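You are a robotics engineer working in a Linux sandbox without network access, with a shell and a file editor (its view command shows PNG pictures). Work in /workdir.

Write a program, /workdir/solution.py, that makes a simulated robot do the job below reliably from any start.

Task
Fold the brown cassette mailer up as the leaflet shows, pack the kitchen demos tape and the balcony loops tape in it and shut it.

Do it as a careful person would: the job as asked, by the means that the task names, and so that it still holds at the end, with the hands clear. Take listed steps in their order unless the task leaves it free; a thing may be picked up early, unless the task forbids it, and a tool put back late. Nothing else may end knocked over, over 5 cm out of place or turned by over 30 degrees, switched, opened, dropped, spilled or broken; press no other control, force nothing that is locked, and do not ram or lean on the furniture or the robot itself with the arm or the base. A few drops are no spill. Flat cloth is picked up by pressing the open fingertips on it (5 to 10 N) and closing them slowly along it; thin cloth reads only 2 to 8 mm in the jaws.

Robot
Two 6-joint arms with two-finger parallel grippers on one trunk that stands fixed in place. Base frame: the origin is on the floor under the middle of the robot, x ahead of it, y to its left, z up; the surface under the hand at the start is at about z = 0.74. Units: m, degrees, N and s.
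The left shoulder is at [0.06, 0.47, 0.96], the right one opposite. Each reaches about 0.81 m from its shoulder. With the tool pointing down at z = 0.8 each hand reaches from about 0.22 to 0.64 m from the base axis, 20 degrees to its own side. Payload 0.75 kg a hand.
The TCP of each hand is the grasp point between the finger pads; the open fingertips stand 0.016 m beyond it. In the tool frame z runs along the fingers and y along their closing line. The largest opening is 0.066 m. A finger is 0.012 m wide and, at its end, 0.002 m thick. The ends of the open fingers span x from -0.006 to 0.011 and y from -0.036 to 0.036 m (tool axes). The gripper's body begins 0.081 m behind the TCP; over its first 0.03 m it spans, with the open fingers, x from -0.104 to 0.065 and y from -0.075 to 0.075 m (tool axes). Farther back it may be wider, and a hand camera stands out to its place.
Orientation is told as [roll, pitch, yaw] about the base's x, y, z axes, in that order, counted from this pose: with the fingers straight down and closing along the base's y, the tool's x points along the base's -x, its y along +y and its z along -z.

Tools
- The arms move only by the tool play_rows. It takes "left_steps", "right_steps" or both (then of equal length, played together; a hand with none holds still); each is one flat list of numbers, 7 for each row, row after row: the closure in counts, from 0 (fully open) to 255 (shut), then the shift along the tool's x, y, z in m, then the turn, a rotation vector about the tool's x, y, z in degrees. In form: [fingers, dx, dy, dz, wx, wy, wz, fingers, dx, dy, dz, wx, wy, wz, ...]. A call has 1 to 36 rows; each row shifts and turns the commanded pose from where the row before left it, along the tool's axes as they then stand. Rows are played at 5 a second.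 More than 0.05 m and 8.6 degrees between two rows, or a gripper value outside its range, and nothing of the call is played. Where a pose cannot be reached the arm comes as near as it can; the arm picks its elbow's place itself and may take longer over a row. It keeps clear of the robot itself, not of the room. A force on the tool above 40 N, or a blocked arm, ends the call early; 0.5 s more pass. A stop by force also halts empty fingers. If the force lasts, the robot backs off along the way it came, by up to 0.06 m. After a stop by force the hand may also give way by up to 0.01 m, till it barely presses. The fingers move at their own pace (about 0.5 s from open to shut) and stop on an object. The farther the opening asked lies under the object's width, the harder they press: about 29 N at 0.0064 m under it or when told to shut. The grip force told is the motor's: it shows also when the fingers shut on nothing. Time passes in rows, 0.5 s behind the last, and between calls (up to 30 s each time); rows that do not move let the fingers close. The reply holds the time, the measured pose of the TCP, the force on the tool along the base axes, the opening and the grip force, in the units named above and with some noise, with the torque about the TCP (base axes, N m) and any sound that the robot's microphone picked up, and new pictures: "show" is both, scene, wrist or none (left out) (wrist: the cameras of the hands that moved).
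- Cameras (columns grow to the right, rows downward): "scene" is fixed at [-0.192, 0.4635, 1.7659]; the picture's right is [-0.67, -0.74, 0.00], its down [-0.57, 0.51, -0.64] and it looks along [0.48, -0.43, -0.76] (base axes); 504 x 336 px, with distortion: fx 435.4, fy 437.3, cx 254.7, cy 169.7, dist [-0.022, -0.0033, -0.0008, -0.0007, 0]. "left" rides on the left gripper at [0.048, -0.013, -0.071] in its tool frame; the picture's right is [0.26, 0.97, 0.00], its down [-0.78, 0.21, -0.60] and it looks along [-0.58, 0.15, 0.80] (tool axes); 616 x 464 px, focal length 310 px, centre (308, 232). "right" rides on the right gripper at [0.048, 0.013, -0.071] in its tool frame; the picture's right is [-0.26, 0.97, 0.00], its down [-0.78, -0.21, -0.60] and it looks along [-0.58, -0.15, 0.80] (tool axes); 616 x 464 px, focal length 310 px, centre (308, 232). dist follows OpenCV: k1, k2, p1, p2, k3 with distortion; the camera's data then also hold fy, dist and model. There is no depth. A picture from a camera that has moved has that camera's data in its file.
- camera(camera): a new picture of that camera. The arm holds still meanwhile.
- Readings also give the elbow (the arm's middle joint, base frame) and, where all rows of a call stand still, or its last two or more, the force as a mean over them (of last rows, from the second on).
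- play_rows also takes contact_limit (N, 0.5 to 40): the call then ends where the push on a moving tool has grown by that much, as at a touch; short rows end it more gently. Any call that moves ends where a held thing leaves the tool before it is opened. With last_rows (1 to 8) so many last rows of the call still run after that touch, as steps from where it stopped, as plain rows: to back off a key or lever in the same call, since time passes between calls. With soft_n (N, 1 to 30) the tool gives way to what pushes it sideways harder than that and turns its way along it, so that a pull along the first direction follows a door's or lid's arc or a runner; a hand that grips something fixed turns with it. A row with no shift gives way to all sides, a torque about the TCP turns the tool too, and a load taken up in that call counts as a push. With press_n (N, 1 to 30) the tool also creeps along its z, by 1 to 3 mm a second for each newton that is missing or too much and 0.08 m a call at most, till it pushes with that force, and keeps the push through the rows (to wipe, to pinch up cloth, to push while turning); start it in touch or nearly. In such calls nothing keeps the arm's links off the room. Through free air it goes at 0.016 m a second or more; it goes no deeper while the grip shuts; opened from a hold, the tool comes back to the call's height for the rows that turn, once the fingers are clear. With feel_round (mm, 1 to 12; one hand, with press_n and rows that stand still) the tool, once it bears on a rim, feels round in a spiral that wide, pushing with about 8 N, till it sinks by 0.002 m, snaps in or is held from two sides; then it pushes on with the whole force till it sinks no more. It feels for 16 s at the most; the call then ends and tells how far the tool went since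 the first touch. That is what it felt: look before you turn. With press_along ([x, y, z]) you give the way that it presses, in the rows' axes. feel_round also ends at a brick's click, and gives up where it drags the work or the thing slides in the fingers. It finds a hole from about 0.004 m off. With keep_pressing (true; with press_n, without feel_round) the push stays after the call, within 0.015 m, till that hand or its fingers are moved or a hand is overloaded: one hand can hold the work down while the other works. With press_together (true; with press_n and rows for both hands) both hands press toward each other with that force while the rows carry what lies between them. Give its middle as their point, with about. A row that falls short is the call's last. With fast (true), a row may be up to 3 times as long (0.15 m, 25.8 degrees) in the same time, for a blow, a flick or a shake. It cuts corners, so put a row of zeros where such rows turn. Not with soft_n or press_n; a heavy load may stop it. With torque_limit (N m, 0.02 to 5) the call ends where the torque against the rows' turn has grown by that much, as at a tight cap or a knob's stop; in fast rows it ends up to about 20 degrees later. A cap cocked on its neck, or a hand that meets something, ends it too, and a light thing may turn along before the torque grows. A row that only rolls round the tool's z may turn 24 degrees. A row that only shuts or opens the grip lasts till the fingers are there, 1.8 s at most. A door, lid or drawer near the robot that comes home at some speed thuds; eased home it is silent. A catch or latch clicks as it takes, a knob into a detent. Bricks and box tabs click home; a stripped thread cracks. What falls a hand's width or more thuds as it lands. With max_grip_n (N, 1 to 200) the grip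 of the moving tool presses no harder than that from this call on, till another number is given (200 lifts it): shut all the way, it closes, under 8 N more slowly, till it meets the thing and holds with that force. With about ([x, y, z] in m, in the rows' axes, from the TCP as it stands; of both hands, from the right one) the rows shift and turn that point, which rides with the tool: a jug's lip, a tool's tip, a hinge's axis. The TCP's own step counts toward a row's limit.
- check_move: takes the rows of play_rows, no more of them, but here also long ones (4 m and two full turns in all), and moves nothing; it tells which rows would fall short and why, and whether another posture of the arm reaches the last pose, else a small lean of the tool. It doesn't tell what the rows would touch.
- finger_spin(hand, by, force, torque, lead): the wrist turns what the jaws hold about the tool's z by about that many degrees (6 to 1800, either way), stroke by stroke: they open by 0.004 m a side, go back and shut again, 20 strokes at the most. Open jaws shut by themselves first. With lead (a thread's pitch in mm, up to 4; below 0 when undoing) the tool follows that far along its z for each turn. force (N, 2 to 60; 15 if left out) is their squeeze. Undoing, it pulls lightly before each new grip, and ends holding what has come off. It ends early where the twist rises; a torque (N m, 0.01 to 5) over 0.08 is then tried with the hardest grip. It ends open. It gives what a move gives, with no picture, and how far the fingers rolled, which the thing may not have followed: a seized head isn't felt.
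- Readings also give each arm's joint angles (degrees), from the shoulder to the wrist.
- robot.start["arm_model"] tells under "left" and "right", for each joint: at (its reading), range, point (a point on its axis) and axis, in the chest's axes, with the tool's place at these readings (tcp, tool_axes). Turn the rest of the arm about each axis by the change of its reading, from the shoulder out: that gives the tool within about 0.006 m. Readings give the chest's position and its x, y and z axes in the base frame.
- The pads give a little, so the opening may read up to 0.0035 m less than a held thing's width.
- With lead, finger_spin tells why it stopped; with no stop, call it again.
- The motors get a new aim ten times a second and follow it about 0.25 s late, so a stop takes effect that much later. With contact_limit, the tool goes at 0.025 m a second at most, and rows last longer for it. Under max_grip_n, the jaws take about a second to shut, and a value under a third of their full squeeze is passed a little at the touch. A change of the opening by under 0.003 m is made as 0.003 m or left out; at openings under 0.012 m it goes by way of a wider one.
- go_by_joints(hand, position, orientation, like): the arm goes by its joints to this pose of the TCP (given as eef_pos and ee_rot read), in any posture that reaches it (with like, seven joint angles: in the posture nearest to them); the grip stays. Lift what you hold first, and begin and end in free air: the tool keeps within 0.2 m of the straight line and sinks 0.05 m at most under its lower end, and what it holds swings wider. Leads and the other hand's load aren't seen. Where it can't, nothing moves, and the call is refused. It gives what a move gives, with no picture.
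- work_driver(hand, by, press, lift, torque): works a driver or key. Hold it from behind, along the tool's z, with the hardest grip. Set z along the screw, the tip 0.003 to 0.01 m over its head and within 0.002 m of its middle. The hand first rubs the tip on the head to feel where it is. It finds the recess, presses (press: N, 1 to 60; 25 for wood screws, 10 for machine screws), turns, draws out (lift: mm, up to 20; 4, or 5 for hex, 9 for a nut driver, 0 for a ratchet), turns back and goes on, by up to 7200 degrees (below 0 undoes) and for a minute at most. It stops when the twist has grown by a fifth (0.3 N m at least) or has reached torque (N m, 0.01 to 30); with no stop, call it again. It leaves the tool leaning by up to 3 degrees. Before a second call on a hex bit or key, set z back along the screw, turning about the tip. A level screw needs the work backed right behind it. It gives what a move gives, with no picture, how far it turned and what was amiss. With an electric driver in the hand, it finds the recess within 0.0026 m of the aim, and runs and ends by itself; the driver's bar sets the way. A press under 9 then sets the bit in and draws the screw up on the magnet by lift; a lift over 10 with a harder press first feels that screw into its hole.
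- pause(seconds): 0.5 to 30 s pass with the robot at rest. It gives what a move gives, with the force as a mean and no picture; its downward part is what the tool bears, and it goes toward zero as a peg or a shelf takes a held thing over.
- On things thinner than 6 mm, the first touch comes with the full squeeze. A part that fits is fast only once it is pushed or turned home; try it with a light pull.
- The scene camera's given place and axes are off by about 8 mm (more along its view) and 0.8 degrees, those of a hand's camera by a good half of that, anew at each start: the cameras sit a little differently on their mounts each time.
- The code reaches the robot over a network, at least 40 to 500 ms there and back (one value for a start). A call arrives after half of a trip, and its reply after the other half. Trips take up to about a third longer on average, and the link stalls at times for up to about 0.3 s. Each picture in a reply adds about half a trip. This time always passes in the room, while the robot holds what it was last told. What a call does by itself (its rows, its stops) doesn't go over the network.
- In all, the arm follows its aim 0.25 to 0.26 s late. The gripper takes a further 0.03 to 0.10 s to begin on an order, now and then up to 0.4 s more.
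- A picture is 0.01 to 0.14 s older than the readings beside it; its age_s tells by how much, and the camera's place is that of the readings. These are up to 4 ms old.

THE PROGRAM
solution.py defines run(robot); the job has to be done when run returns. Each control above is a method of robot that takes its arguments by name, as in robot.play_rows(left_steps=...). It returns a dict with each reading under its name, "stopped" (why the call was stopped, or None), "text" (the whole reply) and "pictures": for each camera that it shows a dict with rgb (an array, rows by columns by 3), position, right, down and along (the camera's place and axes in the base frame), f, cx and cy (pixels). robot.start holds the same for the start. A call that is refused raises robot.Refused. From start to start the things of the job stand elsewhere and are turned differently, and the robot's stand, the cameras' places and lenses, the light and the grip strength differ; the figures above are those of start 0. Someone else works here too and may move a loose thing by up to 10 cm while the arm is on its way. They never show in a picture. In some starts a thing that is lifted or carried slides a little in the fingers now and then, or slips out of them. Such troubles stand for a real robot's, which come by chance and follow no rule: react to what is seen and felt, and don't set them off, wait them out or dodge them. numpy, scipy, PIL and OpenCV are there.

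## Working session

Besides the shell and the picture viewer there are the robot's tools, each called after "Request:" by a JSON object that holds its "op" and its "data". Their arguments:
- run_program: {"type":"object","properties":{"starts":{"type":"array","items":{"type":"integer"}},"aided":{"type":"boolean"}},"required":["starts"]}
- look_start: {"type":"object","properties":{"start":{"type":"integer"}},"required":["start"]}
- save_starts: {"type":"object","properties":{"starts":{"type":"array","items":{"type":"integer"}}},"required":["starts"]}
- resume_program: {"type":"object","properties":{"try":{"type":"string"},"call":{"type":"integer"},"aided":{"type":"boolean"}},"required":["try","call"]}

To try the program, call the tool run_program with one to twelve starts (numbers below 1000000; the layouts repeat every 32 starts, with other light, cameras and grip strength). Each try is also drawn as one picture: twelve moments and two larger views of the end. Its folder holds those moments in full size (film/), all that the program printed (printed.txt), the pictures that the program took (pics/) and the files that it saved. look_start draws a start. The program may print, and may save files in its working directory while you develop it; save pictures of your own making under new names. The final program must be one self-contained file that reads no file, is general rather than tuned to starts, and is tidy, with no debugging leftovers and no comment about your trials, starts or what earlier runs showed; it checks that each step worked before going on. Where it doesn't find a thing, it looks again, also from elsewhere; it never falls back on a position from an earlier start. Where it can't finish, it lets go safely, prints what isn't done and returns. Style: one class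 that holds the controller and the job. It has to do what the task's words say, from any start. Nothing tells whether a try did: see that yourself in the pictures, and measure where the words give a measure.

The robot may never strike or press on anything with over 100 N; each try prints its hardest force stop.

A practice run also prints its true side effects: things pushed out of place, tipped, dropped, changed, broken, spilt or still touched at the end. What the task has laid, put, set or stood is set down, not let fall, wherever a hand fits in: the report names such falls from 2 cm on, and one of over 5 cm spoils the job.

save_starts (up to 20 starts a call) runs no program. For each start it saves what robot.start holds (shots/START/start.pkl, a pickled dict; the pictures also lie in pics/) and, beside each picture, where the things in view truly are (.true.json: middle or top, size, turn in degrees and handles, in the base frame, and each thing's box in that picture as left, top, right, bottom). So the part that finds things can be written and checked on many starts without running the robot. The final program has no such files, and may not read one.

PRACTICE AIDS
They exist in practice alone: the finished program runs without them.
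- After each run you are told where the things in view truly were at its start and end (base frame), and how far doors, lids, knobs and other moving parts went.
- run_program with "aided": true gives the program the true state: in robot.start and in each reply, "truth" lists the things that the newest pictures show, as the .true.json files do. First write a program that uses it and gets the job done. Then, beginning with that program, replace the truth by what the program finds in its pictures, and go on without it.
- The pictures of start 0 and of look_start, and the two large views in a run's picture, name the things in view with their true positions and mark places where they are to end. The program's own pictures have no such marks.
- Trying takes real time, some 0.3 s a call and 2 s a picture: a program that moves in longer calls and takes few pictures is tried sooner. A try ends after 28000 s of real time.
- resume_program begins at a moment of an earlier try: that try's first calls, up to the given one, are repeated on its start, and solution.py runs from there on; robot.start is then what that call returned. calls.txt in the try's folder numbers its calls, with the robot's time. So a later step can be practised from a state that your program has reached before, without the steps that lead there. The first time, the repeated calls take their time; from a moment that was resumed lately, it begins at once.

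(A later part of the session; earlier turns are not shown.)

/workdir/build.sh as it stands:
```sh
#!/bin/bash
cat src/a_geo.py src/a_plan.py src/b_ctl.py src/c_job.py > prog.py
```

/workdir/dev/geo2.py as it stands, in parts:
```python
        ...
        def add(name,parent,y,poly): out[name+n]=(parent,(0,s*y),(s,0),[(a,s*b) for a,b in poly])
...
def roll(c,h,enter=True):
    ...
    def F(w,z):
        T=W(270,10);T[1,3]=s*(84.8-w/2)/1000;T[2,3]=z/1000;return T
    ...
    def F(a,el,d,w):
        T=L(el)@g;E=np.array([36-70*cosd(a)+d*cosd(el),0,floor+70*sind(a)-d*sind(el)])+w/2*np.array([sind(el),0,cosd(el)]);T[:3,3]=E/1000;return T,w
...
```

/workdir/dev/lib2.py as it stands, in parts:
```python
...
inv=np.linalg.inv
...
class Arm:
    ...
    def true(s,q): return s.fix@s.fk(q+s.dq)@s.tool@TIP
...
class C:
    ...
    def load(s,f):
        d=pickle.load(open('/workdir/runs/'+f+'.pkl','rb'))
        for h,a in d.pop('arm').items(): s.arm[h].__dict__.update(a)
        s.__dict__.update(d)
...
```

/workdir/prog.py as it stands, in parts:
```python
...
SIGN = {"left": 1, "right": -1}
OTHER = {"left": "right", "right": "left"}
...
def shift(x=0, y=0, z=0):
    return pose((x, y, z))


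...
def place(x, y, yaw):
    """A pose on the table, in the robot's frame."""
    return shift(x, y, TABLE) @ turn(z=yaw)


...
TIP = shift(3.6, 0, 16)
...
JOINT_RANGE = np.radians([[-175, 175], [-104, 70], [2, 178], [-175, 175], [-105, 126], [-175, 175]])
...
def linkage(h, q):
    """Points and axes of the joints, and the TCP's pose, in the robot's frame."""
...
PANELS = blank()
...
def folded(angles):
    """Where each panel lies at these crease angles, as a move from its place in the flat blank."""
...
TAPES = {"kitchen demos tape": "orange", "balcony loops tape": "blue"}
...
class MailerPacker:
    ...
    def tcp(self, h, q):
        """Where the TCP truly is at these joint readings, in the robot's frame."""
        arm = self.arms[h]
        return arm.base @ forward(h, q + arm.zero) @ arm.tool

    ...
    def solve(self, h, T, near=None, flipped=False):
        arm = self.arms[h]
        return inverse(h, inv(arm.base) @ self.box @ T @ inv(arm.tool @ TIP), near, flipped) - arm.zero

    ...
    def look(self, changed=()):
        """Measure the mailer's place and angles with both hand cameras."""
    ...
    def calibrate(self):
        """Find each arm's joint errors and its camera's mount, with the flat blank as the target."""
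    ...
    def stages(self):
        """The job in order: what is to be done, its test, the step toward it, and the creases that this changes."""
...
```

```bash
cd /workdir; cat dev/mock.py; cat mk.sh; cat dev/lib2.py
```

```text
"""offline check: python3 dev/mock.py <experiment files> ; reach and clearance of each move"""
import sys
for f in sys.argv[1:]: exec(open(f).read())
def cloud(poly):
    p=np.array(poly,np.float32);g=np.stack(np.meshgrid(np.arange(p[:,0].min(),p[:,0].max()+1,4),np.arange(p[:,1].min(),p[:,1].max()+1,4)),-1).reshape(-1,2)
    g=[q for q in g if cv2.pointPolygonTest(p,(float(q[0]),float(q[1])),False)>=0]
    for a,b in zip(p,np.roll(p,1,0)): g+=[a+(b-a)*t for t in np.linspace(0,1,int(np.linalg.norm(b-a)/2)+2)]
    return np.c_[g,np.full(len(g),1.5),np.full(len(g),1000)]/1000
CL={n:cloud(v[3]) for n,v in PANELS.items()}
def boxes(h):
    cy=-13 if h=='left' else 13
    return dict(rail=(-34,12,-77,77,88,113),cam=(10,59,cy-9,cy+9,82,105),motor=(-46,12,-20,20,113,150),d405=(-114,-45,-23,23,106,152),wrist=(-36,30,-30,30,150,240))
def boxpts(b,step=10):
    g=np.stack(np.meshgrid(*[np.linspace(b[2*i],b[2*i+1],int((b[2*i+1]-b[2*i])/step)+2) for i in range(3)]),-1).reshape(-1,3)
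    return g[np.any([np.isclose(g[:,i],b[2*i+k]) for i in range(3) for k in(0,1)],0)]
def sdbox(p,b):
    d=np.maximum(np.array(b[::2])-p,p-np.array(b[1::2]));return np.linalg.norm(np.maximum(d,0),axis=1)+np.minimum(d.max(1),0)
def fingerpts(w):
    return np.array([(x,sg*(w/2+y),s) for s in np.arange(0,89,4.) for x in np.linspace(-4.8-min(.364*s,24),4.8+min(.2*s,13),4) for y in(0,min(2+.43*s,25)) for sg in(1,-1)])
def sdf(h,T,w,X):
    p=(X@inv(T).T)[:,:3]*[1000,1000,-1000];out={k:sdbox(p,b) for k,b in boxes(h).items()}
    s=p[:,2];y=abs(p[:,1])-w/2
    d=np.max([-s,s-88,(-p[:,0]-4.8-.364*s)/1.064,(p[:,0]-4.8-.2*s)/1.02,-p[:,0]-29,p[:,0]-18,-y,(y-2-.43*s)/1.09,y-25],0)
    out['finger']=d
    return out
def handpts(h,T,w,q,a):
    p=np.vstack([boxpts(b) for b in boxes(h).values()]+[fingerpts(w)])*[.001,.001,-.001]
    X=np.c_[p,np.ones(len(p))]@T.T
    return X
def forearm(a,q):
    c=a.chain(q);e=(c[1]@np.r_[a.P[2],1])[:3];wr=(c[3]@np.r_[a.P[4],1])[:3];return np.array([e+(wr-e)*t for t in np.linspace(0,1,16)])
class Mock:
    Refused=RuntimeError
    def __init__(s): s.start=pickle.load(open('shots/2/start.pkl','rb'))
STAND=[None];FM=[-3.5]
def mplay(s,paths,show='none',**kw):
    n=len(next(iter(paths.values())));a0=dict(s.ang0);a1=s.ang;rep={}
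    def note(k,v,i):
        if v<rep.get(k,(1e9,))[0]: rep[k]=(v,i)
    for i in range(n):
        for h,path in paths.items():
            a=s.arm[h];q=a.solve(s.B@path[i][0],a.qd)
            if q is None: print('  UNREACHABLE',h,i,n,(s.B@path[i][0])[:3,3]);continue
            note(h[0]+' joint%d'%np.minimum(q-LIM[:,0],LIM[:,1]-q).argmin(),a.margin(q)-5,i);note(h[0]+' stretch',np.degrees(q[2])-30,i);note(h[0]+' jump',25-np.degrees(abs(q-a.qd)).max(),i);a.qd=q;s.g[h]=path[i][1]
        F=frames({k:a0.get(k,0)+(a1.get(k,0)-a0.get(k,0))*(i+1)/n for k in PANELS})
        st={h:(a.true(a.qd),66*(1-s.g[h]/255)) for h,a in s.arm.items()}
        pts={h:handpts(h,*st[h],a.qd,a) for h,a in s.arm.items()};fa={h:forearm(a,a.qd) for h,a in s.arm.items()}
        for h,a in s.arm.items():
            o='right' if h=='left' else 'left';T,w=st[h]
            obj={k:CL[k]@(s.B@F[k]).T for k in CL};obj['other']=pts[o]
            y0=s.B[1,3]-.216;sp=np.vstack([boxpts((300,500,-130,0,0,27)),boxpts((315,485,-113,-16,0,80))])/1000+[0,y0 if STAND[0] is None else STAND[0],.74];obj['stand']=np.c_[sp,np.ones(len(sp))]
            for k,X in obj.items():
                for part,d in sdf(h,T,w,X).items(): note(f'{h[0]} {part}-{k}',d.min()-(15 if k=='other' else FM[0] if part=='finger' and k!='stand' else 8),i)
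                note(f'{h[0]} arm-{k}',1000*np.linalg.norm(fa[h][:,None]-X[None,::7,:3],axis=2).min()-40,i)
            if h=='right' and getattr(s,'held',None) is not None:
                for k,X in obj.items(): note('tape-'+k,sdbox((X@inv(T@s.held).T)[:,:3]*1000,(-54.5,54.5,-8.5,8.5,-35,35)).min()-(1 if k!='flap' and k[:4]!='wing' else 10),i)
            X=pts[h];note(h[0]+' plate',1000*np.maximum(X[:,0]-.172,X[:,2]-.833).min()-13,i);note(h[0]+' table',1000*(X[:-len(fingerpts(w)),2].min()-.74)-8,i);note(h[0]+' tips-table',1000*(X[-len(fingerpts(w)):,2].min()-.74)+.5,i)
    bad={k:v for k,v in rep.items() if v[0]<0};s.n+=1
    if bad: print(' line',[f.f_lineno for f in [sys._getframe(k) for k in range(2,len(__import__('inspect').stack(0))-1)]],n,'rows:',', '.join(f'{k} {v:.0f}@{i}' for k,(v,i) in bad.items()))
    s.ang0=dict(s.ang)
def msync(s,h,T=None):
    a=s.arm[h]
    if T is not None: a.qd=a.ik(T,a.qd)
def mjoints(s,h,q):
    a=s.arm[h];q0=a.qd;s.ang0=dict(s.ang);print('  jump',h,np.degrees(q0).round(),np.degrees(q).round())
    sv=a.solve;it=iter([q0+(q-q0)*t for t in np.linspace(0,1,21)[1:]]);a.solve=lambda T,qq:next(it)
    mplay(s,{h:[(np.eye(4),s.g[h])]*20});del a.solve
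C.joints=mjoints;C.play=mplay;C.sync=msync;q0=C.q;C.q=lambda s,h:s.arm[h].qd if hasattr(s.arm[h],"qd") else q0(s,h);C.show=C.truth=C.pic=C.mark=C.save=C.settle=lambda *a,**k:None;MOCK=True
run(Mock())
#!/bin/bash
cat dev/lib2.py dev/vis1.py dev/geo2.py "$@" > solution.py
python3 dev/mock.py dev/lib2.py dev/vis1.py dev/geo2.py "$@"
import numpy as np, cv2, pickle, json
from scipy.spatial.transform import Rotation as Rot
np.set_printoptions(precision=2,suppress=True,linewidth=200)
R0=np.diag([-1.,1,-1])
def rpy(r,p,y): return Rot.from_euler('xyz',[r,p,y],degrees=True).as_matrix()@R0
def mk(p,R=np.eye(3)):
    T=np.eye(4);T[:3,:3]=R;T[:3,3]=p;return T
inv=np.linalg.inv
def rv(v): return cv2.Rodrigues(np.asarray(v,float))[0]
def vr(R): return Rot.from_matrix(R).as_rotvec()
def Rx(a): return rv([np.radians(a),0,0])
def Ry(a): return rv([0,np.radians(a),0])
def Rz(a): return rv([0,0,np.radians(a)])
LIM=np.radians([[-175,175],[-104,70],[2,178],[-175,175],[-105,126],[-175,175]])
class Arm:
    def __init__(s,h):
        s.h=h;s.sg=1 if h=='left' else -1
        y=.47*s.sg
        s.P=np.array([[.06,y,.912],[.06,y,.96],[.1196,y,1.26],[.1196,y,1.46],[.1196,y,1.56],[.1196,y,1.6647]])
        s.A=np.array([[0,0,-s.sg],[0,1,0],[0,1,0],[0,0,-s.sg],[0,1,0],[0,0,-s.sg]],float)
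        s.T0=mk([.1196,y,1.7598]);s.bias=np.zeros(6);s.fric=np.zeros(6);s.dq=np.zeros(6);s.dir=np.zeros(6);s.tool=np.eye(4);s.fix=np.eye(4);s.push=np.zeros(6)
    def true(s,q): return s.fix@s.fk(q+s.dq)@s.tool@TIP
    def solve(s,T,q):
        q=s.ik(inv(s.fix)@T@inv(s.tool@TIP),q+s.dq);return None if q is None else q-s.dq
    def chain(s,q):
        T=np.eye(4);out=[]
        for p,a,x in zip(s.P,s.A,q):
            R=rv(a*x);T=T@mk(p-R@p,R);out.append(T)
        return out
    def fk(s,q): return s.chain(q)[-1]@s.T0
    def jac(s,q):
        c=s.chain(q);t=(c[-1]@s.T0)[:3,3];J=np.zeros((6,6))
        for j in range(6):
            a=c[j][:3,:3]@s.A[j];p=c[j][:3,:3]@s.P[j]+c[j][:3,3];J[:3,j]=np.cross(a,t-p);J[3:,j]=a
        return J
    def ik(s,T,near):
        w=T[:3,3]-.1998*T[:3,2]-s.P[1];az=np.arctan2(w[1],w[0]);r=np.hypot(w[0],w[1]);d=np.linalg.norm(w)
        l1=np.hypot(.0596,.3);b=np.arctan2(.0596,.3);l2=.3
        c=(d*d-l1*l1-l2*l2)/(2*l1*l2)
        if abs(c)>1: return None
        e=np.arccos(c);q2=np.arctan2(r,w[2])-np.arctan2(l2*np.sin(e),l1+l2*c)-b;q3=e+b
        M=(rv([0,0,az])@rv([0,q2+q3,0])).T@T[:3,:3]
        best=None
        for sg in(1,-1):
            q5=np.arctan2(sg*np.hypot(M[0,2],M[1,2]),M[2,2]);q4=np.arctan2(sg*M[1,2],sg*M[0,2]);q6=np.arctan2(sg*M[2,1],-sg*M[2,0])
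            q=np.array([-s.sg*az,q2,q3,-s.sg*q4,q5,-s.sg*q6])
            q[[3,5]]=near[[3,5]]+(q[[3,5]]-near[[3,5]]+np.pi)%(2*np.pi)-np.pi
            if best is None or abs(q-near).sum()<abs(best-near).sum(): best=q
        return best
    def grav(s,q):
        c=s.chain(q);pts=[c[1]@np.r_[s.P[2],1],c[3]@np.r_[s.P[4],1],c[5]@np.r_[s.T0[:3,3]-[0,0,.1],1]]
        out=[]
        for j in range(6):
            ax=c[j][:3,:3]@s.A[j];p=(c[j]@np.r_[s.P[j],1])[:3]
            out.append(sum(m*np.cross(x[:3]-p,[0,0,-9.8])@ax for m,x,k in zip((.7,.7,.9),pts,(1,2,5)) if j<=k))
        return np.array(out)
    def offset(s,q,d):
        g=s.grav(q)
        t=s.jac(q).T@s.push;k=np.ones(6);k[1:3]=.3+.7*np.clip(abs(1-t[1:3]/g[1:3]),0,1)
        return np.radians(-SAG*g+k*d*(FR+FRG*abs(g))+GIVE*t)+s.bias+d*s.fric
    def margin(s,q): return -99 if q is None else np.degrees(np.minimum(q-LIM[:,0],LIM[:,1]-q).min())
def lerp(A,B,t): return mk(A[:3,3]+t*(B[:3,3]-A[:3,3]),A[:3,:3]@rv(t*vr(A[:3,:3].T@B[:3,:3])))

SAG=np.array([0,.16,.07,.5,.1,0]);FR=np.array([.14,.6,.4,.08,.22,.2]);FRG=np.array([0,.04,0,0,0,0])
GIVE=np.array([.43,.2,.2,.6,.3,1.]);TIP=mk([.0036,0,.016])
def cnt(w): return float(np.clip(255*(1-w/.066),0,255))
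KEYS={'clock','stopped','text','pictures','truth','chest position','chest axes'}|{h+'_'+k for h in('left','right') for k in('eef_pos','ee_rot','wrist_force','moment','width','grasp_force','joint angles','elbow')}
class C:
    def __init__(s,robot):
        s.r=robot; s.o=robot.start; s.arm={h:Arm(h) for h in('left','right')}
        s.cmd={h:s.meas(h) for h in s.arm}; s.g={'left':0,'right':0}; s.log=[];s.n=0;s.ang={};s.ang0={};s.B=np.eye(4)
        for h,a in s.arm.items(): a.qd=s.q(h)
    def meas(s,h): return mk(s.o[h+'_eef_pos'],rpy(*s.o[h+'_ee_rot']))
    def q(s,h): return s.arm[h].ik(s.meas(h),np.radians(np.delete(s.o[h+'_joint angles'],2)))
    def tip(s,h): return inv(s.B)@s.arm[h].true(s.q(h))
    def goal(s,h): return inv(s.B)@s.arm[h].true(s.arm[h].qd)
    def sync(s,h,T=None):
        if T is None: T=s.meas(h)
        e=Rot.from_matrix(T[:3,:3]@R0).as_euler('xyz',degrees=True)
        s.n+=1;s.o=s.r.go_by_joints(hand=h,position=[float(x) for x in T[:3,3]],orientation=[float(x) for x in e],like=s.o[h+'_joint angles']);s.cmd[h]=T
        s.arm[h].qd=s.q(h);s.rec()
    def jump(s,h,T,flip=False):
        a=s.arm[h];c=[]
        for q4 in(-2,0,2):
            for q5 in(-1,1):
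                q=a.solve(s.B@T,np.array([0,.5,2,q4,q5,0]))
                if q is None: raise RuntimeError('far')
                q[[3,5]]=(q[[3,5]]+np.pi)%(2*np.pi)-np.pi
                if (q[4]<0)==flip: c.append(q)
        s.joints(h,c[0])
    def joints(s,h,q):
        a=s.arm[h];a.dir=np.sign(q-a.qd);a.qd=q;T=a.fk(q+a.offset(q,a.dir))
        e=Rot.from_matrix(T[:3,:3]@R0).as_euler('xyz',degrees=True)
        s.n+=1;s.o=s.r.go_by_joints(hand=h,position=[float(x) for x in T[:3,3]],orientation=[float(x) for x in e],like=[float(x) for x in np.insert(np.degrees(q),2,0)]);s.cmd[h]=T;s.rec()
    def rec(s,tag=''):
        s.log.append(dict(tag=tag,n=s.n,B=s.B,ang=dict(s.ang),cams={h:a.true(s.q(h))@inv(TIP)@inv(a.CT) for h,a in s.arm.items() if hasattr(a,'CT')},tips={h:a.true(s.q(h)) for h,a in s.arm.items()},o=s.o,cmd=dict(s.cmd),qd={h:a.qd for h,a in s.arm.items()}))
    def play(s,paths,show='none',**kw):
        """paths: hand -> list of (tip pose in the box frame, grip)"""
        rows={}
        for h,path in paths.items():
            a=s.arm[h];out=[];T=s.cmd[h]
            for N,g in path:
                q=a.solve(s.B@N,a.qd)
                if a.margin(q)<0: raise RuntimeError(f'{h} cannot reach {N[:3,3]} {q}')
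                a.dir=np.clip(a.dir+(q-a.qd)/np.radians(.08),-1,1);a.qd=q
                out.append(a.fk(q+a.offset(q,a.dir)))
            rows[h]=[T]+out;s.cmd[h]=out[-1];s.g[h]=g
        steps={h+'_steps':[] for h in paths};src=[]
        for i in range(len(out)):
            D=[inv(v[i])@v[i+1] for v in rows.values()];k=int(max(max(np.linalg.norm(d[:3,3])/.045,np.degrees(np.linalg.norm(vr(d[:3,:3])))/8.3) for d in D))+1
            for h,v in rows.items():
                for j in range(k):
                    d=inv(lerp(v[i],v[i+1],j/k))@lerp(v[i],v[i+1],(j+1)/k);steps[h+'_steps'].append([paths[h][i][1],*d[:3,3],*np.degrees(vr(d[:3,:3]))])
            src+=[i]*k
        rows=steps;out=src
        n=len(out)
        for i in range(0,n,36):
            s.n+=1;s.o=s.r.play_rows(show=show if i+36>=n else 'none',**{k:[float(x) for r in v[i:i+36] for x in r] for k,v in rows.items()},**kw)
            for k in s.o:
                if k not in KEYS and 'joints allow' not in k and 'mean force' not in k and 'so far' not in k: print('NOTE',s.n,k,s.o[k])
            if any('out of reach' in k for k in s.o): raise RuntimeError('clipped')
            if s.o['stopped']:
                keep={h:[(s.goal(h),s.g[h])]*len(next(iter(paths.values()))) for h in s.arm if h not in paths}
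                for h,a in s.arm.items():
                    s.cmd[h]=s.meas(h)
                    if h in paths: a.qd=s.q(h)
                if 'left the tool' in s.o['stopped']:
                    import re;k=i+int(re.search(r'in row (\d+)',s.o['text']).group(1))
                    return s.play({h:p[src[min(k,n-1)]:] for h,p in {**paths,**keep}.items()},show,**kw)
                break
        s.rec()
    def line(s,A,Bs,v=.025,w=6,n=None):
        out=[]
        for B in Bs:
            D=inv(A)@B;k=n or max(1,int(np.ceil(np.linalg.norm(D[:3,3])/v)),int(np.ceil(np.degrees(np.linalg.norm(vr(D[:3,:3])))/w)))
            out+=[lerp(A,B,(i+1)/k) for i in range(k)];A=B
        return out
    def go(s,show='none',v=0.025,w=6,hold=0,g={},kw={},ang={},**t):
        s.ang0=dict(s.ang);s.ang={**s.ang,**ang}
        P={h:s.line(s.goal(h),T if isinstance(T,list) else [T],v,w) for h,T in t.items()};n=max(map(len,P.values()))+hold
        s.play({h:[(p[min(i,len(p)-1)],g.get(h,s.g[h])) for i in range(n)] for h,p in P.items()},show,**kw)
    def press(s,h,F,side=0):
        a=s.arm[h];T=a.true(a.qd);F=np.array([0,0,-F]) if np.isscalar(F) else s.B[:3,:3]@F
        a.push=np.r_[F,np.cross(T[:3,:3]@[.0036,side*.034,.016],F)]
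    def settle(s,*hs,tol=.001,n=4):
        for it in range(n):
            todo={}
            for h in hs:
                a=s.arm[h];G=s.goal(h);e=a.qd-s.q(h)
                if np.linalg.norm((G-s.tip(h))[:3,3])>tol:
                    same=np.sign(e)*a.dir>.9
                    a.bias+=np.where(same,.8,.4)*e
                    a.dir=np.where(abs(e)>np.radians(.1),np.sign(e),a.dir)
                    todo[h]=[(G,s.g[h])]*2
            if not todo: break
            s.play(todo)
    def show(s,h,tag=''):
        T=s.tip(h);G=s.goal(h)
        print(tag,h[0],'tip',(T[:3,3]*1000).round(1),'e',((T-G)[:3,3]*1000).round(1),np.degrees(vr(T[:3,:3]@G[:3,:3].T)).round(1),'F',s.o[h+'_wrist_force'],'w',s.o[h+'_width'],s.o[h+'_grasp_force'])
    def truth(s,tag=''):
        out=[]
        for t in s.o.get('truth',[]):
            if t['name']=='brown cassette mailer': out.insert(0,f"{t['centre']} {t['yaw']+90} {t['tilt']}")
            elif 'now' in t and abs(t['now'])>1: out.append(f"{''.join(w[0] for w in t['name'].split()[3:])}={t['now']:.0f}")
        print(s.n,tag,'T',' '.join(out))
    def mark(s,name):
        print('MARK',name,s.n);pickle.dump({k:v for k,v in s.__dict__.items() if k not in('r','o','log','arm')}|dict(arm={h:a.__dict__ for h,a in s.arm.items()}),open(name+'.pkl','wb'))
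    def load(s,f):
        d=pickle.load(open('/workdir/runs/'+f+'.pkl','rb'))
        for h,a in d.pop('arm').items(): s.arm[h].__dict__.update(a)
        s.__dict__.update(d)
    def preset(s,st):
        cal=pickle.load(open('/workdir/dev/cal2.pkl','rb'))[st];s.B=cal['B']
        for h,a in s.arm.items(): a.__dict__.update(cal[h])
    def pic(s,cam='scene',tag=''):
        s.n+=1;o=s.r.camera(camera=cam);s.o={**s.o,**o};s.rec(tag);s.truth(tag)
    def save(s): pickle.dump(s.log,open('log.pkl','wb'))
def P(x,y,z,yaw=0,tx=0,ty=0):
    """tip pose; mm; the hand leans toward +x by tx and toward +y by ty degrees"""
    return mk(np.array([x,y,z])/1000,rv(np.radians([-ty,tx,0]))@Rz(yaw)@R0)
def fing(T,w,side):
    """pose of the hand whose finger's inner tip edge (side +-1) is at T"""
    return T@mk([0,-side*(w/2+.001),0])
def low(T,w,z):
    """shift T up or down so that the lowest fingertip corner is at z mm"""
    m=T[2,3]-abs(T[2,0])*.00485-abs(T[2,1])*(w/2+.001)
    return mk([0,0,z/1000-m])@T
def up(T,d): return mk([0,0,d/1000])@T
def sind(a): return np.sin(np.radians(a))
def cosd(a): return np.cos(np.radians(a))
MOCK=False
def G(panel,ang,x,y,psi,flip=1,dz=0):
    z=np.array([cosd(psi),sind(psi),0]);yy=np.array([0,0,flip*1.])
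    return frames(ang)[panel]@mk(np.array([x,y,1.5+dz])/1000,np.c_[np.cross(yy,z),yy,z])
NAMES={'front wall':'front','back wall':'back','lid':'lid','tuck flap':'flap',**{f'{s} {n}':k+s[0].upper() for s in('left','right') for n,k in(('front ear','fear'),('back ear','bear'),('outer wall','outer'),('wall top','top'),('inner wall','inner'),('lid wing','wing'))}}
def see(c,cam='scene',tag=''):
    if MOCK: return
    c.pic(cam,tag)
    for t in c.o.get('truth',[]):
        n=t['name'][22:]
        if t['name']=='brown cassette mailer': c.B=mk([*t['centre'][:2],.74],Rz(t['yaw']+90))
        elif n in NAMES: c.ang[NAMES[n]]=t['now']
def pinch(c,h,edge,out,yaw,S,N,L,rest,top,name,tilt=-1.7,leave=True):
    """edge: point on the free edge when flat (mm); out: unit direction from the hinge to it; L: panel length"""
    out=np.array([*out,0.]);d=64-L*cosd(rest);A=np.array([*edge,0.])-out*(L+d);ax=np.cross(out,[0,0,1]);side=-np.sign(P(0,0,0,yaw)[:3,1]@out)
    def Lp(a,z,w=.066): return fing(mk((A+[0,0,z])/1000,rv(np.radians(a)*ax)@Rz(yaw)@R0),w,side)
    def zs():
        if MOCK: return
        w=c.o[h+'_width'];T=c.tip(h);print('A',(T@[0,side*(w/2+.001),0,1])[:3]*1000,'B',(T@[0,-side*(w/2+.001),0,1])[:3]*1000,c.o[h+'_wrist_force'],w,c.o[h+'_grasp_force'])
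    if np.linalg.norm((c.goal(h)-Lp(tilt,6))[:3,3])>.05: c.go(**{h:Lp(tilt,60)},g={h:0})
    c.go(**{h:Lp(tilt,6)},hold=1);c.settle(h)
    c.go(**{h:Lp(tilt,2.5)},v=.002)
    c.press(h,N,side);c.go(**{h:c.goal(h)},hold=1)
    lift=L*sind(rest)
    def aw(t):
        x,z=d+L*cosd(t),L*sind(t);r=np.hypot(x,z);return np.degrees(np.arctan2(z,x)-np.arcsin(.6*lift/r)),r/1000
    a1,w1=aw(top)
    c.go(**{h:c.goal(h)},g={h:cnt(w1-.004)},hold=2,kw=dict(max_grip_n=S));zs()
    c.go(**{h:[Lp(a,2.5,.064+(w1-.064)*(a/a1)**2) for a in np.linspace(2,a1,int(a1/4)+1)]},ang={name:top},hold=1);zs()
    c.press(h,0);r=max(rest,.6*(top-14))
    c.go(**{h:Lp(a1,5,w1)})
    c.go(**{h:Lp(a1,5,.066)@mk([0,-side*.002,0])},g={h:0},hold=1,kw=dict(max_grip_n=200),ang={name:r})
    c.go(**{h:c.goal(h)@mk([0,0,-.03])})
def drag(c,h,x,y,yaw,B1,N=14):
    B0=c.B;D=lambda z:P(x,y,z,yaw)
    c.go(**{h:D(50)},g={h:0});c.go(**{h:D(6)},hold=1);c.settle(h);c.go(**{h:D(2.5)},v=.002);c.press(h,N);c.go(**{h:D(2.5)},hold=1)
    c.go(**{h:inv(B0)@B1@D(2.5)},v=.006,w=2,hold=1);c.show(h);c.press(h,0);c.B=B1;c.go(**{h:[D(8),D(60)]})
def fromlog(c,run,n,g={}):
    l=[l for l in pickle.load(open(f'/workdir/runs/{run}/log.pkl','rb')) if l['n']==n][-1]
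    c.n=n;c.B=l['B'];c.ang=l['ang'];c.cmd=l['cmd'];c.g.update(g)
    for h,a in c.arm.items(): a.qd=l['qd'][h]
```

```bash
cd /workdir; ls runs | tail -8; ls runs/049_start2; ls shots/2 shots/2/pics; python3 - <<'E'
import pickle
d=pickle.load(open('shots/2/start.pkl','rb'))
for k,v in d.items():
    if k not in('pictures','arm_model','text'): print(k, v)
import json
print(json.dumps(json.load(open('shots/2/pics/000_scene.true.json')))[:3500])
E
```

```text
042_start2
043_start2
044_start2
045_start2
046_start2
047_start2
048_start2
049_start2
a.pkl
b.pkl
calls.txt
film
film.png
log.pkl
pics
printed.txt
solution.py
v.pkl
shots/2:
pics
start.pkl

shots/2/pics:
000_left.json
000_left.png
000_left.true.json
000_right.json
000_right.png
000_right.true.json
000_scene.json
000_scene.png
000_scene.true.json
stopped None
clock 0.0
left_eef_pos [0.2901, 0.0083, 1.0547]
left_ee_rot [0.8, 0.4, -0.1]
left_wrist_force [-0.6, -0.4, -0.8]
left_moment [-0.03, -0.01, 0.02]
left_width 0.066
left_grasp_force 0.0
left_joint angles [63.5, 39.3, 0.0, 31.2, 0.1, 110.4, 63.4]
left_elbow [0.165, 0.2589, 1.154]
right_eef_pos [0.3498, -0.229, 1.0456]
right_ee_rot [-0.4, 0.5, 0.0]
right_wrist_force [-0.4, -1.0, 0.9]
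right_moment [0.02, -0.01, -0.02]
right_width 0.066
right_grasp_force 0.0
right_joint angles [39.7, 3.9, 0.0, 88.1, 0.0, 88.8, 39.7]
right_elbow [0.121, -0.4191, 1.2551]
chest position [-0.0, -0.0001, 0.9599]
chest axes [[1.0, -0.0002, 0.0], [0.0002, 1.0, 0.0], [0.0, 0.0, 1.0]]
{"time_s": 0.0, "things": [{"name": "brown cassette mailer", "centre": [0.336, 0.035, 0.741], "size": [0.166, 0.105, 0.003], "yaw": -94.0, "tilt": 0, "foot_top_z": [0.74, 0.743], "box": [249, 178, 319, 246]}, {"name": "kitchen demos tape", "centre": [0.395, -0.265, 0.784], "size": [0.017, 0.109, 0.07], "yaw": -97.0, "tilt": 0, "foot_top_z": [0.749, 0.819], "box": [275, 95, 316, 129]}, {"name": "brown cassette mailer inside", "top": [0.34, 0.035, 0.743], "size": [0.122, 0.078], "yaw": -94.0}, {"name": "balcony loops tape", "centre": [0.386, -0.344, 0.784], "size": [0.017, 0.109, 0.07], "yaw": -97.0, "tilt": 0, "foot_top_z": [0.749, 0.819], "box": [287, 81, 326, 114]}, {"name": "tape stand", "centre": [0.39, -0.304, 0.753], "size": [0.14, 0.13, 0.027], "yaw": -97.0, "tilt": 0, "foot_top_z": [0.74, 0.767], "box": [269, 107, 329, 137]}, {"name": "brown cassette mailer front wall", "centre": [0.255, 0.041, 0.741], "moves": "turns", "axis": [0.07, 1.0, 0.0], "pivot": [0.283, 0.039, 0.741], "now": 0.0, "shut_open": [90.0, 0.0], "box": [297, 191, 343, 255]}, {"name": "brown cassette mailer right inner wall", "centre": [0.324, -0.141, 0.741], "handles": [[0.322, -0.161, 0.741]], "moves": "turns", "axis": [-1.0, 0.07, 0.0], "pivot": [0.326, -0.112, 0.741], "now": 0.0, "shut_open": [90.0, 0.0], "box": [287, 147, 329, 172]}, {"name": "brown cassette mailer right front ear", "centre": [0.249, -0.062, 0.741], "handles": [[0.251, -0.079, 0.741]], "moves": "turns", "axis": [-1.0, 0.07, 0.0], "pivot": [0.248, -0.039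, 0.741], "now": -0.0, "shut_open": [90.0, 0.0], "box": [320, 179, 343, 199]}, {"name": "brown cassette mailer right wall top", "centre": [0.326, -0.109, 0.741], "moves": "turns", "axis": [-1.0, 0.07, 0.0], "pivot": [0.326, -0.105, 0.741], "now": 0.0, "shut_open": [90.0, 0.0], "box": [286, 161, 325, 174]}, {"name": "brown cassette mailer right outer wall", "centre": [0.328, -0.077, 0.741], "moves": "turns", "axis": [-1.0, 0.07, 0.0], "pivot": [0.33, -0.048, 0.741], "now": -0.0, "shut_open": [90.0, 0.0], "box": [277, 162, 326, 190]}, {"name": "brown cassette mailer back wall", "centre": [0.417, 0.03, 0.741], "moves": "turns", "axis": [-0.07, -1.0, 0.0], "pivot": [0.388, 0.032, 0.741], "now": -0.0, "shut_open": [90.0, 0.0], "box": [225, 172, 276, 229]}, {"name": "brown cassette mailer left front ear", "centre": [0.263, 0.144, 0.741], "handles": [[0.268, 0.161, 0.741]], "moves": "turns", "axis": [1.0, -0.07, 0.0], "pivot": [0.259, 0.121, 0.741], "now": -0.0, "shut_open": [90.0, 0.0], "box": [292, 246, 323, 271]}, {"name": "brown cassette mailer right back ear", "centre": [0.409, -0.073, 0.741], "handles": [[0.404, -0.09, 0.741]], "moves": "turns", "axis": [-1.0, 0.07, 0.0], "pivot": [0.412, -0.05, 0.741], "now": 0.0, "shut_open": [90.0, 0.0], "box": [255, 161, 281, 178]}, {"name": "brown cassette mailer left outer wall", "centre": [0.344, 0.148, 0.741], "moves": "turns", "axis": [1.0, -0.07, 0.0], "pivot": [0.342, 0.119, 0.741], "now": -0.0, "shut_open": [90.0, 0.0], "box": [237, 230, 297, 270]}, {"name": "brown cassette mailer left wall top", "centre": [0.346, 0.18, 0.741], "moves": "turns", "axis": [1.0, -0.07, 0.0], "pivot": [0.346, 0.176, 0.741], "now": 0.0, "shut_open": [90.0, 0.0], "box": [238, 252, 285, 271]}, {"name": "brown cassette mailer left back ear", "centre":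 [0.423, 0.133, 0.741], "handles": [[0.42, 0.15, 0.741]], "moves": "turns", "axis": [1.0, -0.07, 0.0], "pivot": [0.423, 0.109, 0.741], "now": 0.0, "shut_open": [90.0, 0.0], "b
```

```bash
cd /workdir; cat > dev/mock2.py <<'E'
"""offline check of prog.py: python3 dev/mock2.py layout [first stage] [last stage]"""
import sys,pickle,json,inspect
sys.path.insert(0,'/workdir')
from prog import *
import prog
np.set_printoptions(precision=1,suppress=True,linewidth=200)
def cloud(poly):
    p=np.array(poly,np.float32);g=np.stack(np.meshgrid(np.arange(p[:,0].min(),p[:,0].max()+1,6),np.arange(p[:,1].min(),p[:,1].max()+1,6)),-1).reshape(-1,2)
    g=[q for q in g if cv2.pointPolygonTest(p,(float(q[0]),float(q[1])),False)>=0]
    for a,b in zip(p,np.roll(p,1,0)): g+=[a+(b-a)*t for t in np.linspace(0,1,int(norm(b-a)/3)+2)]
    return np.c_[g,np.full(len(g),1.5),np.ones(len(g))]
CL={n:cloud(v[3]) for n,v in PANELS.items()}
def boxes(h):
    cy=-13 if h=='left' else 13
    return dict(rail=(-34,12,-77,77,88,113),cam=(10,59,cy-9,cy+9,82,105),motor=(-46,12,-20,20,113,150),d405=(-114,-45,-23,23,106,152),wrist=(-36,30,-30,30,150,240))
def boxpts(b,step=10):
    g=np.stack(np.meshgrid(*[np.linspace(b[2*i],b[2*i+1],int((b[2*i+1]-b[2*i])/step)+2) for i in range(3)]),-1).reshape(-1,3)
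    return g[np.any([np.isclose(g[:,i],b[2*i+k]) for i in range(3) for k in(0,1)],0)]
def hom(p): return np.c_[p,np.ones(len(p))]
def sdbox(p,b):
    d=np.maximum(np.array(b[::2])-p,p-np.array(b[1::2]));return norm(np.maximum(d,0),axis=1)+np.minimum(d.max(1),0)
def fingerpts(w):
    return np.array([(x,sg*(w/2+y),s) for s in np.arange(0,89,8.) for x in np.linspace(-4.8-min(.364*s,24),4.8+min(.2*s,13),3) for y in(0,min(2+.43*s,25)) for sg in(1,-1)])
def sdf(h,T,w,X):
    p=(X@inv(T).T)[:,:3]*[1,1,-1];out={k:sdbox(p,b) for k,b in boxes(h).items()}
    s=p[:,2];y=abs(p[:,1])-w/2
    out['finger']=np.max([-s,s-88,(-p[:,0]-4.8-.364*s)/1.064,(p[:,0]-4.8-.2*s)/1.02,-p[:,0]-29,p[:,0]-18,-y,(y-2-.43*s)/1.09,y-25],0)
    return out
BODY={h:np.vstack([boxpts(b,14) for b in boxes(h).values()]) for h in SIGN}
def truth_of(st):
    t={x['name']:x for x in json.load(open(f'/workdir/shots/{st}/pics/000_scene.true.json'))['things']}
    P=lambda x:place(1000*x['centre'][0],1000*x['centre'][1],(x['yaw']+180)%180-90)
    return {k:P(t[k]) for k in('brown cassette mailer','tape stand',*TAPES)}
class Robot:
    Refused=RuntimeError
    def __init__(s,st): s.start=pickle.load(open(f'/workdir/shots/{st}/start.pkl','rb'))
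class M(MailerPacker):
    def __init__(s,st):
        s.live=False;super().__init__(Robot(st));s.live=True;s.t=truth_of(st);s.box=s.t['brown cassette mailer'];s.rows=0;s.held=None;s.quiet=False;s.shown=set();s.worst={}
    def joints(s,h): return s.arms[h].goal if s.live else super().joints(h)
    def width(s,h): return s.arms[h].opening
    def check_grip(s,*a): pass
    def settle(s,h): pass
    def view(s,h,picture=None): return SimpleNamespace(joints=s.joints(h),hand=h)
    def locate(s,views,changed): return SimpleNamespace(box=s.box,angles=s.angles,quality=1)
    def search_box(s,*a): return s.box
    def fit_tape(s,views,colour,g): return s.t[{v:k for k,v in TAPES.items()}[colour]]@shift(z=44),1
    def adjust(s,views):
        print('views',[sum(v.hand==h for v in views) for h in SIGN]);return True
    def call(s,tool,**a):
        s.reply={**s.reply,'stopped':None}
        if tool=='play_rows': s.rows+=len(a.get('left_steps') or a['right_steps'])/7+4
        if tool=='pause': s.rows+=5*a['seconds']
        if tool=='go_by_joints':
            h=a['hand'];s.check([{h:(q,s.arms[h].opening)} for q in np.linspace(s.before,s.arms[h].goal,16)],True)
    def command(s,h,q):
        s.before=s.arms[h].goal;return super().command(h,q)
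    def play(s,paths,**o):
        seq=[{} for _ in next(iter(paths.values()))]
        for h,p in paths.items():
            q=s.arms[h].goal
            for i,(T,w) in enumerate(p): q=s.solve(h,T,q);seq[i][h]=(q,w)
        s.check(seq);super().play(paths,**o)
    def check(s,seq,jump=False):
        names=[f.function for f in inspect.stack(0)];free='swing' in names or 'go_to_lookout' in names or 'look' in names
        rep={};F=folded(s.angles);last={h:a.goal for h,a in s.arms.items()}
        def note(k,v,i):
            if v<rep.get(k,(1e9,))[0]: rep[k]=(v,i)
        obj={k:CL[k]@(s.box@F[k]).T for k in CL}
        obj['stand']=hom(boxpts((-70,70,-65,65,0,27)))@s.t['tape stand'].T
        for n in TAPES:
            if n not in s.packed: obj[n[:3]]=hom(boxpts((-55,55,-8.5,8.5,9,79),8))@s.t[n].T
        key=list(obj);X=np.vstack(list(obj.values()));own=np.concatenate([[i]*len(v) for i,v in enumerate(obj.values())])
        for i,row in enumerate(seq):
            st={h:row.get(h,(a.goal,a.opening)) for h,a in s.arms.items()}
            T={h:s.tcp(h,st[h][0])@TIP for h in SIGN};fp={h:fingerpts(st[h][1]) for h in SIGN}
            pts={h:hom(np.vstack([BODY[h],fp[h]])*[1,1,-1])@T[h].T for h in SIGN}
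            fa={}
            for h in SIGN: p=linkage(h,st[h][0])[0];fa[h]=np.linspace(p[2],p[4],12)
            note('arm-arm',norm(fa['left'][:,None]-fa['right'][None],axis=2).min()-80,i)
            for h in SIGN:
                q,w=st[h];o=OTHER[h]
                for part,d in sdf(h,T[h],w,pts[o]).items(): note(f'{h[0]} {part}-other',d.min()-15,i)
                note(f'{h[0]} arm-other',norm(fa[h][:,None]-pts[o][None,::3,:3],axis=2).min()-40,i)
                if h not in row: continue
                m=np.degrees(np.minimum(q-JOINT_RANGE[:,0],JOINT_RANGE[:,1]-q));note(h[0]+' joint%d'%m.argmin(),m.min()-5,i);note(h[0]+' stretch',np.degrees(q[2])-30,i)
                if not jump: note(h[0]+' jump',25-np.degrees(abs(q-last[h])).max(),i)
                last[h]=q
                near=norm(X[:,:3]-T[h][:3,3],axis=1)<280
                if near.any():
                  for part,d in sdf(h,T[h],w,X[near]).items():
                    for k in np.unique(own[near][d<12]):
                        if part=='finger' and not free and key[k] in CL: continue
                        note(f'{h[0]} {part}-{key[k]}',d[own[near]==k].min()-(10 if free else 6),i)
                d=norm(fa[h][:,None]-X[None,::5,:3],axis=2).min(0);note(f'{h[0]} arm-{key[own[::5][d.argmin()]]}',d.min()-40,i)
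                Y=pts[h];n=len(fp[h]);note(h[0]+' plate',np.maximum(Y[:,0]-172,Y[:,2]-833).min()-13,i);note(h[0]+' table',Y[:-n,2].min()-748,i);note(h[0]+' tips-table',Y[-n:,2].min()-739.5,i)
        bad={k:v for k,v in rep.items() if v[0]<0}
        if bad:
            where=[f'{f.function}:{f.lineno}' for f in inspect.stack(0) if f.filename.endswith('prog.py') and f.function not in('play','track','move','approach','attain')]
            line=' '+' '.join(where)+(' JUMP' if jump else '')+f' {len(seq)} rows: '+', '.join(f'{k} {v:.0f}@{i}' for k,(v,i) in bad.items())
            if line not in s.shown: print(line)
            s.shown.add(line)
    def drag(s,station):
        super().drag(station)
def go(st,first=0,last=99):
    m=M(st)
    if first<=0: m.calibrate();m.look()
    for i,(name,done,step,changed) in enumerate(m.stages()):
        if i+1>last: break
        if i+1<first: chk=m.check;m.check=lambda *a:None
        else: print('STAGE',i+1,name,round(m.rows/5))
        for k in range(10):
            if done(): break
            try: step()
            except Setback as e:
                import traceback;print('  SETBACK',e,[f'{f.name}:{f.lineno}' for f in traceback.extract_tb(e.__traceback__)][1:]);return
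            m.look(changed)
        else: print('NOT DONE')
        if i+1<first: del m.check
    print('time',m.rows/5)
if __name__=='__main__':
    go(*map(int,sys.argv[1:]))
E
./build.sh; time python3 dev/mock2.py 2
```

```text
views [10, 10]
STAGE 1 back wall up 92
STAGE 2 front wall up 233
STAGE 3 left ears in 341
 hold_front:870 fold_ears:909 5 rows: r plate -0@2
 sweep_ear:898 fold_ears:912 20 rows: l d405-left wing -4@17
 sweep_ear:901 fold_ears:912 8 rows: l d405-left wing -4@0
STAGE 4 right ears in 458
STAGE 5 right side wall rolled 581
  SETBACK the right hand does not reach ['fold_right_side:1038', 'raise_right_side:958', 'move:578', 'track:572', 'play:62', 'solve:515', 'inverse:141']
real	0m13.095s
user	0m12.441s
sys	0m0.608s
```

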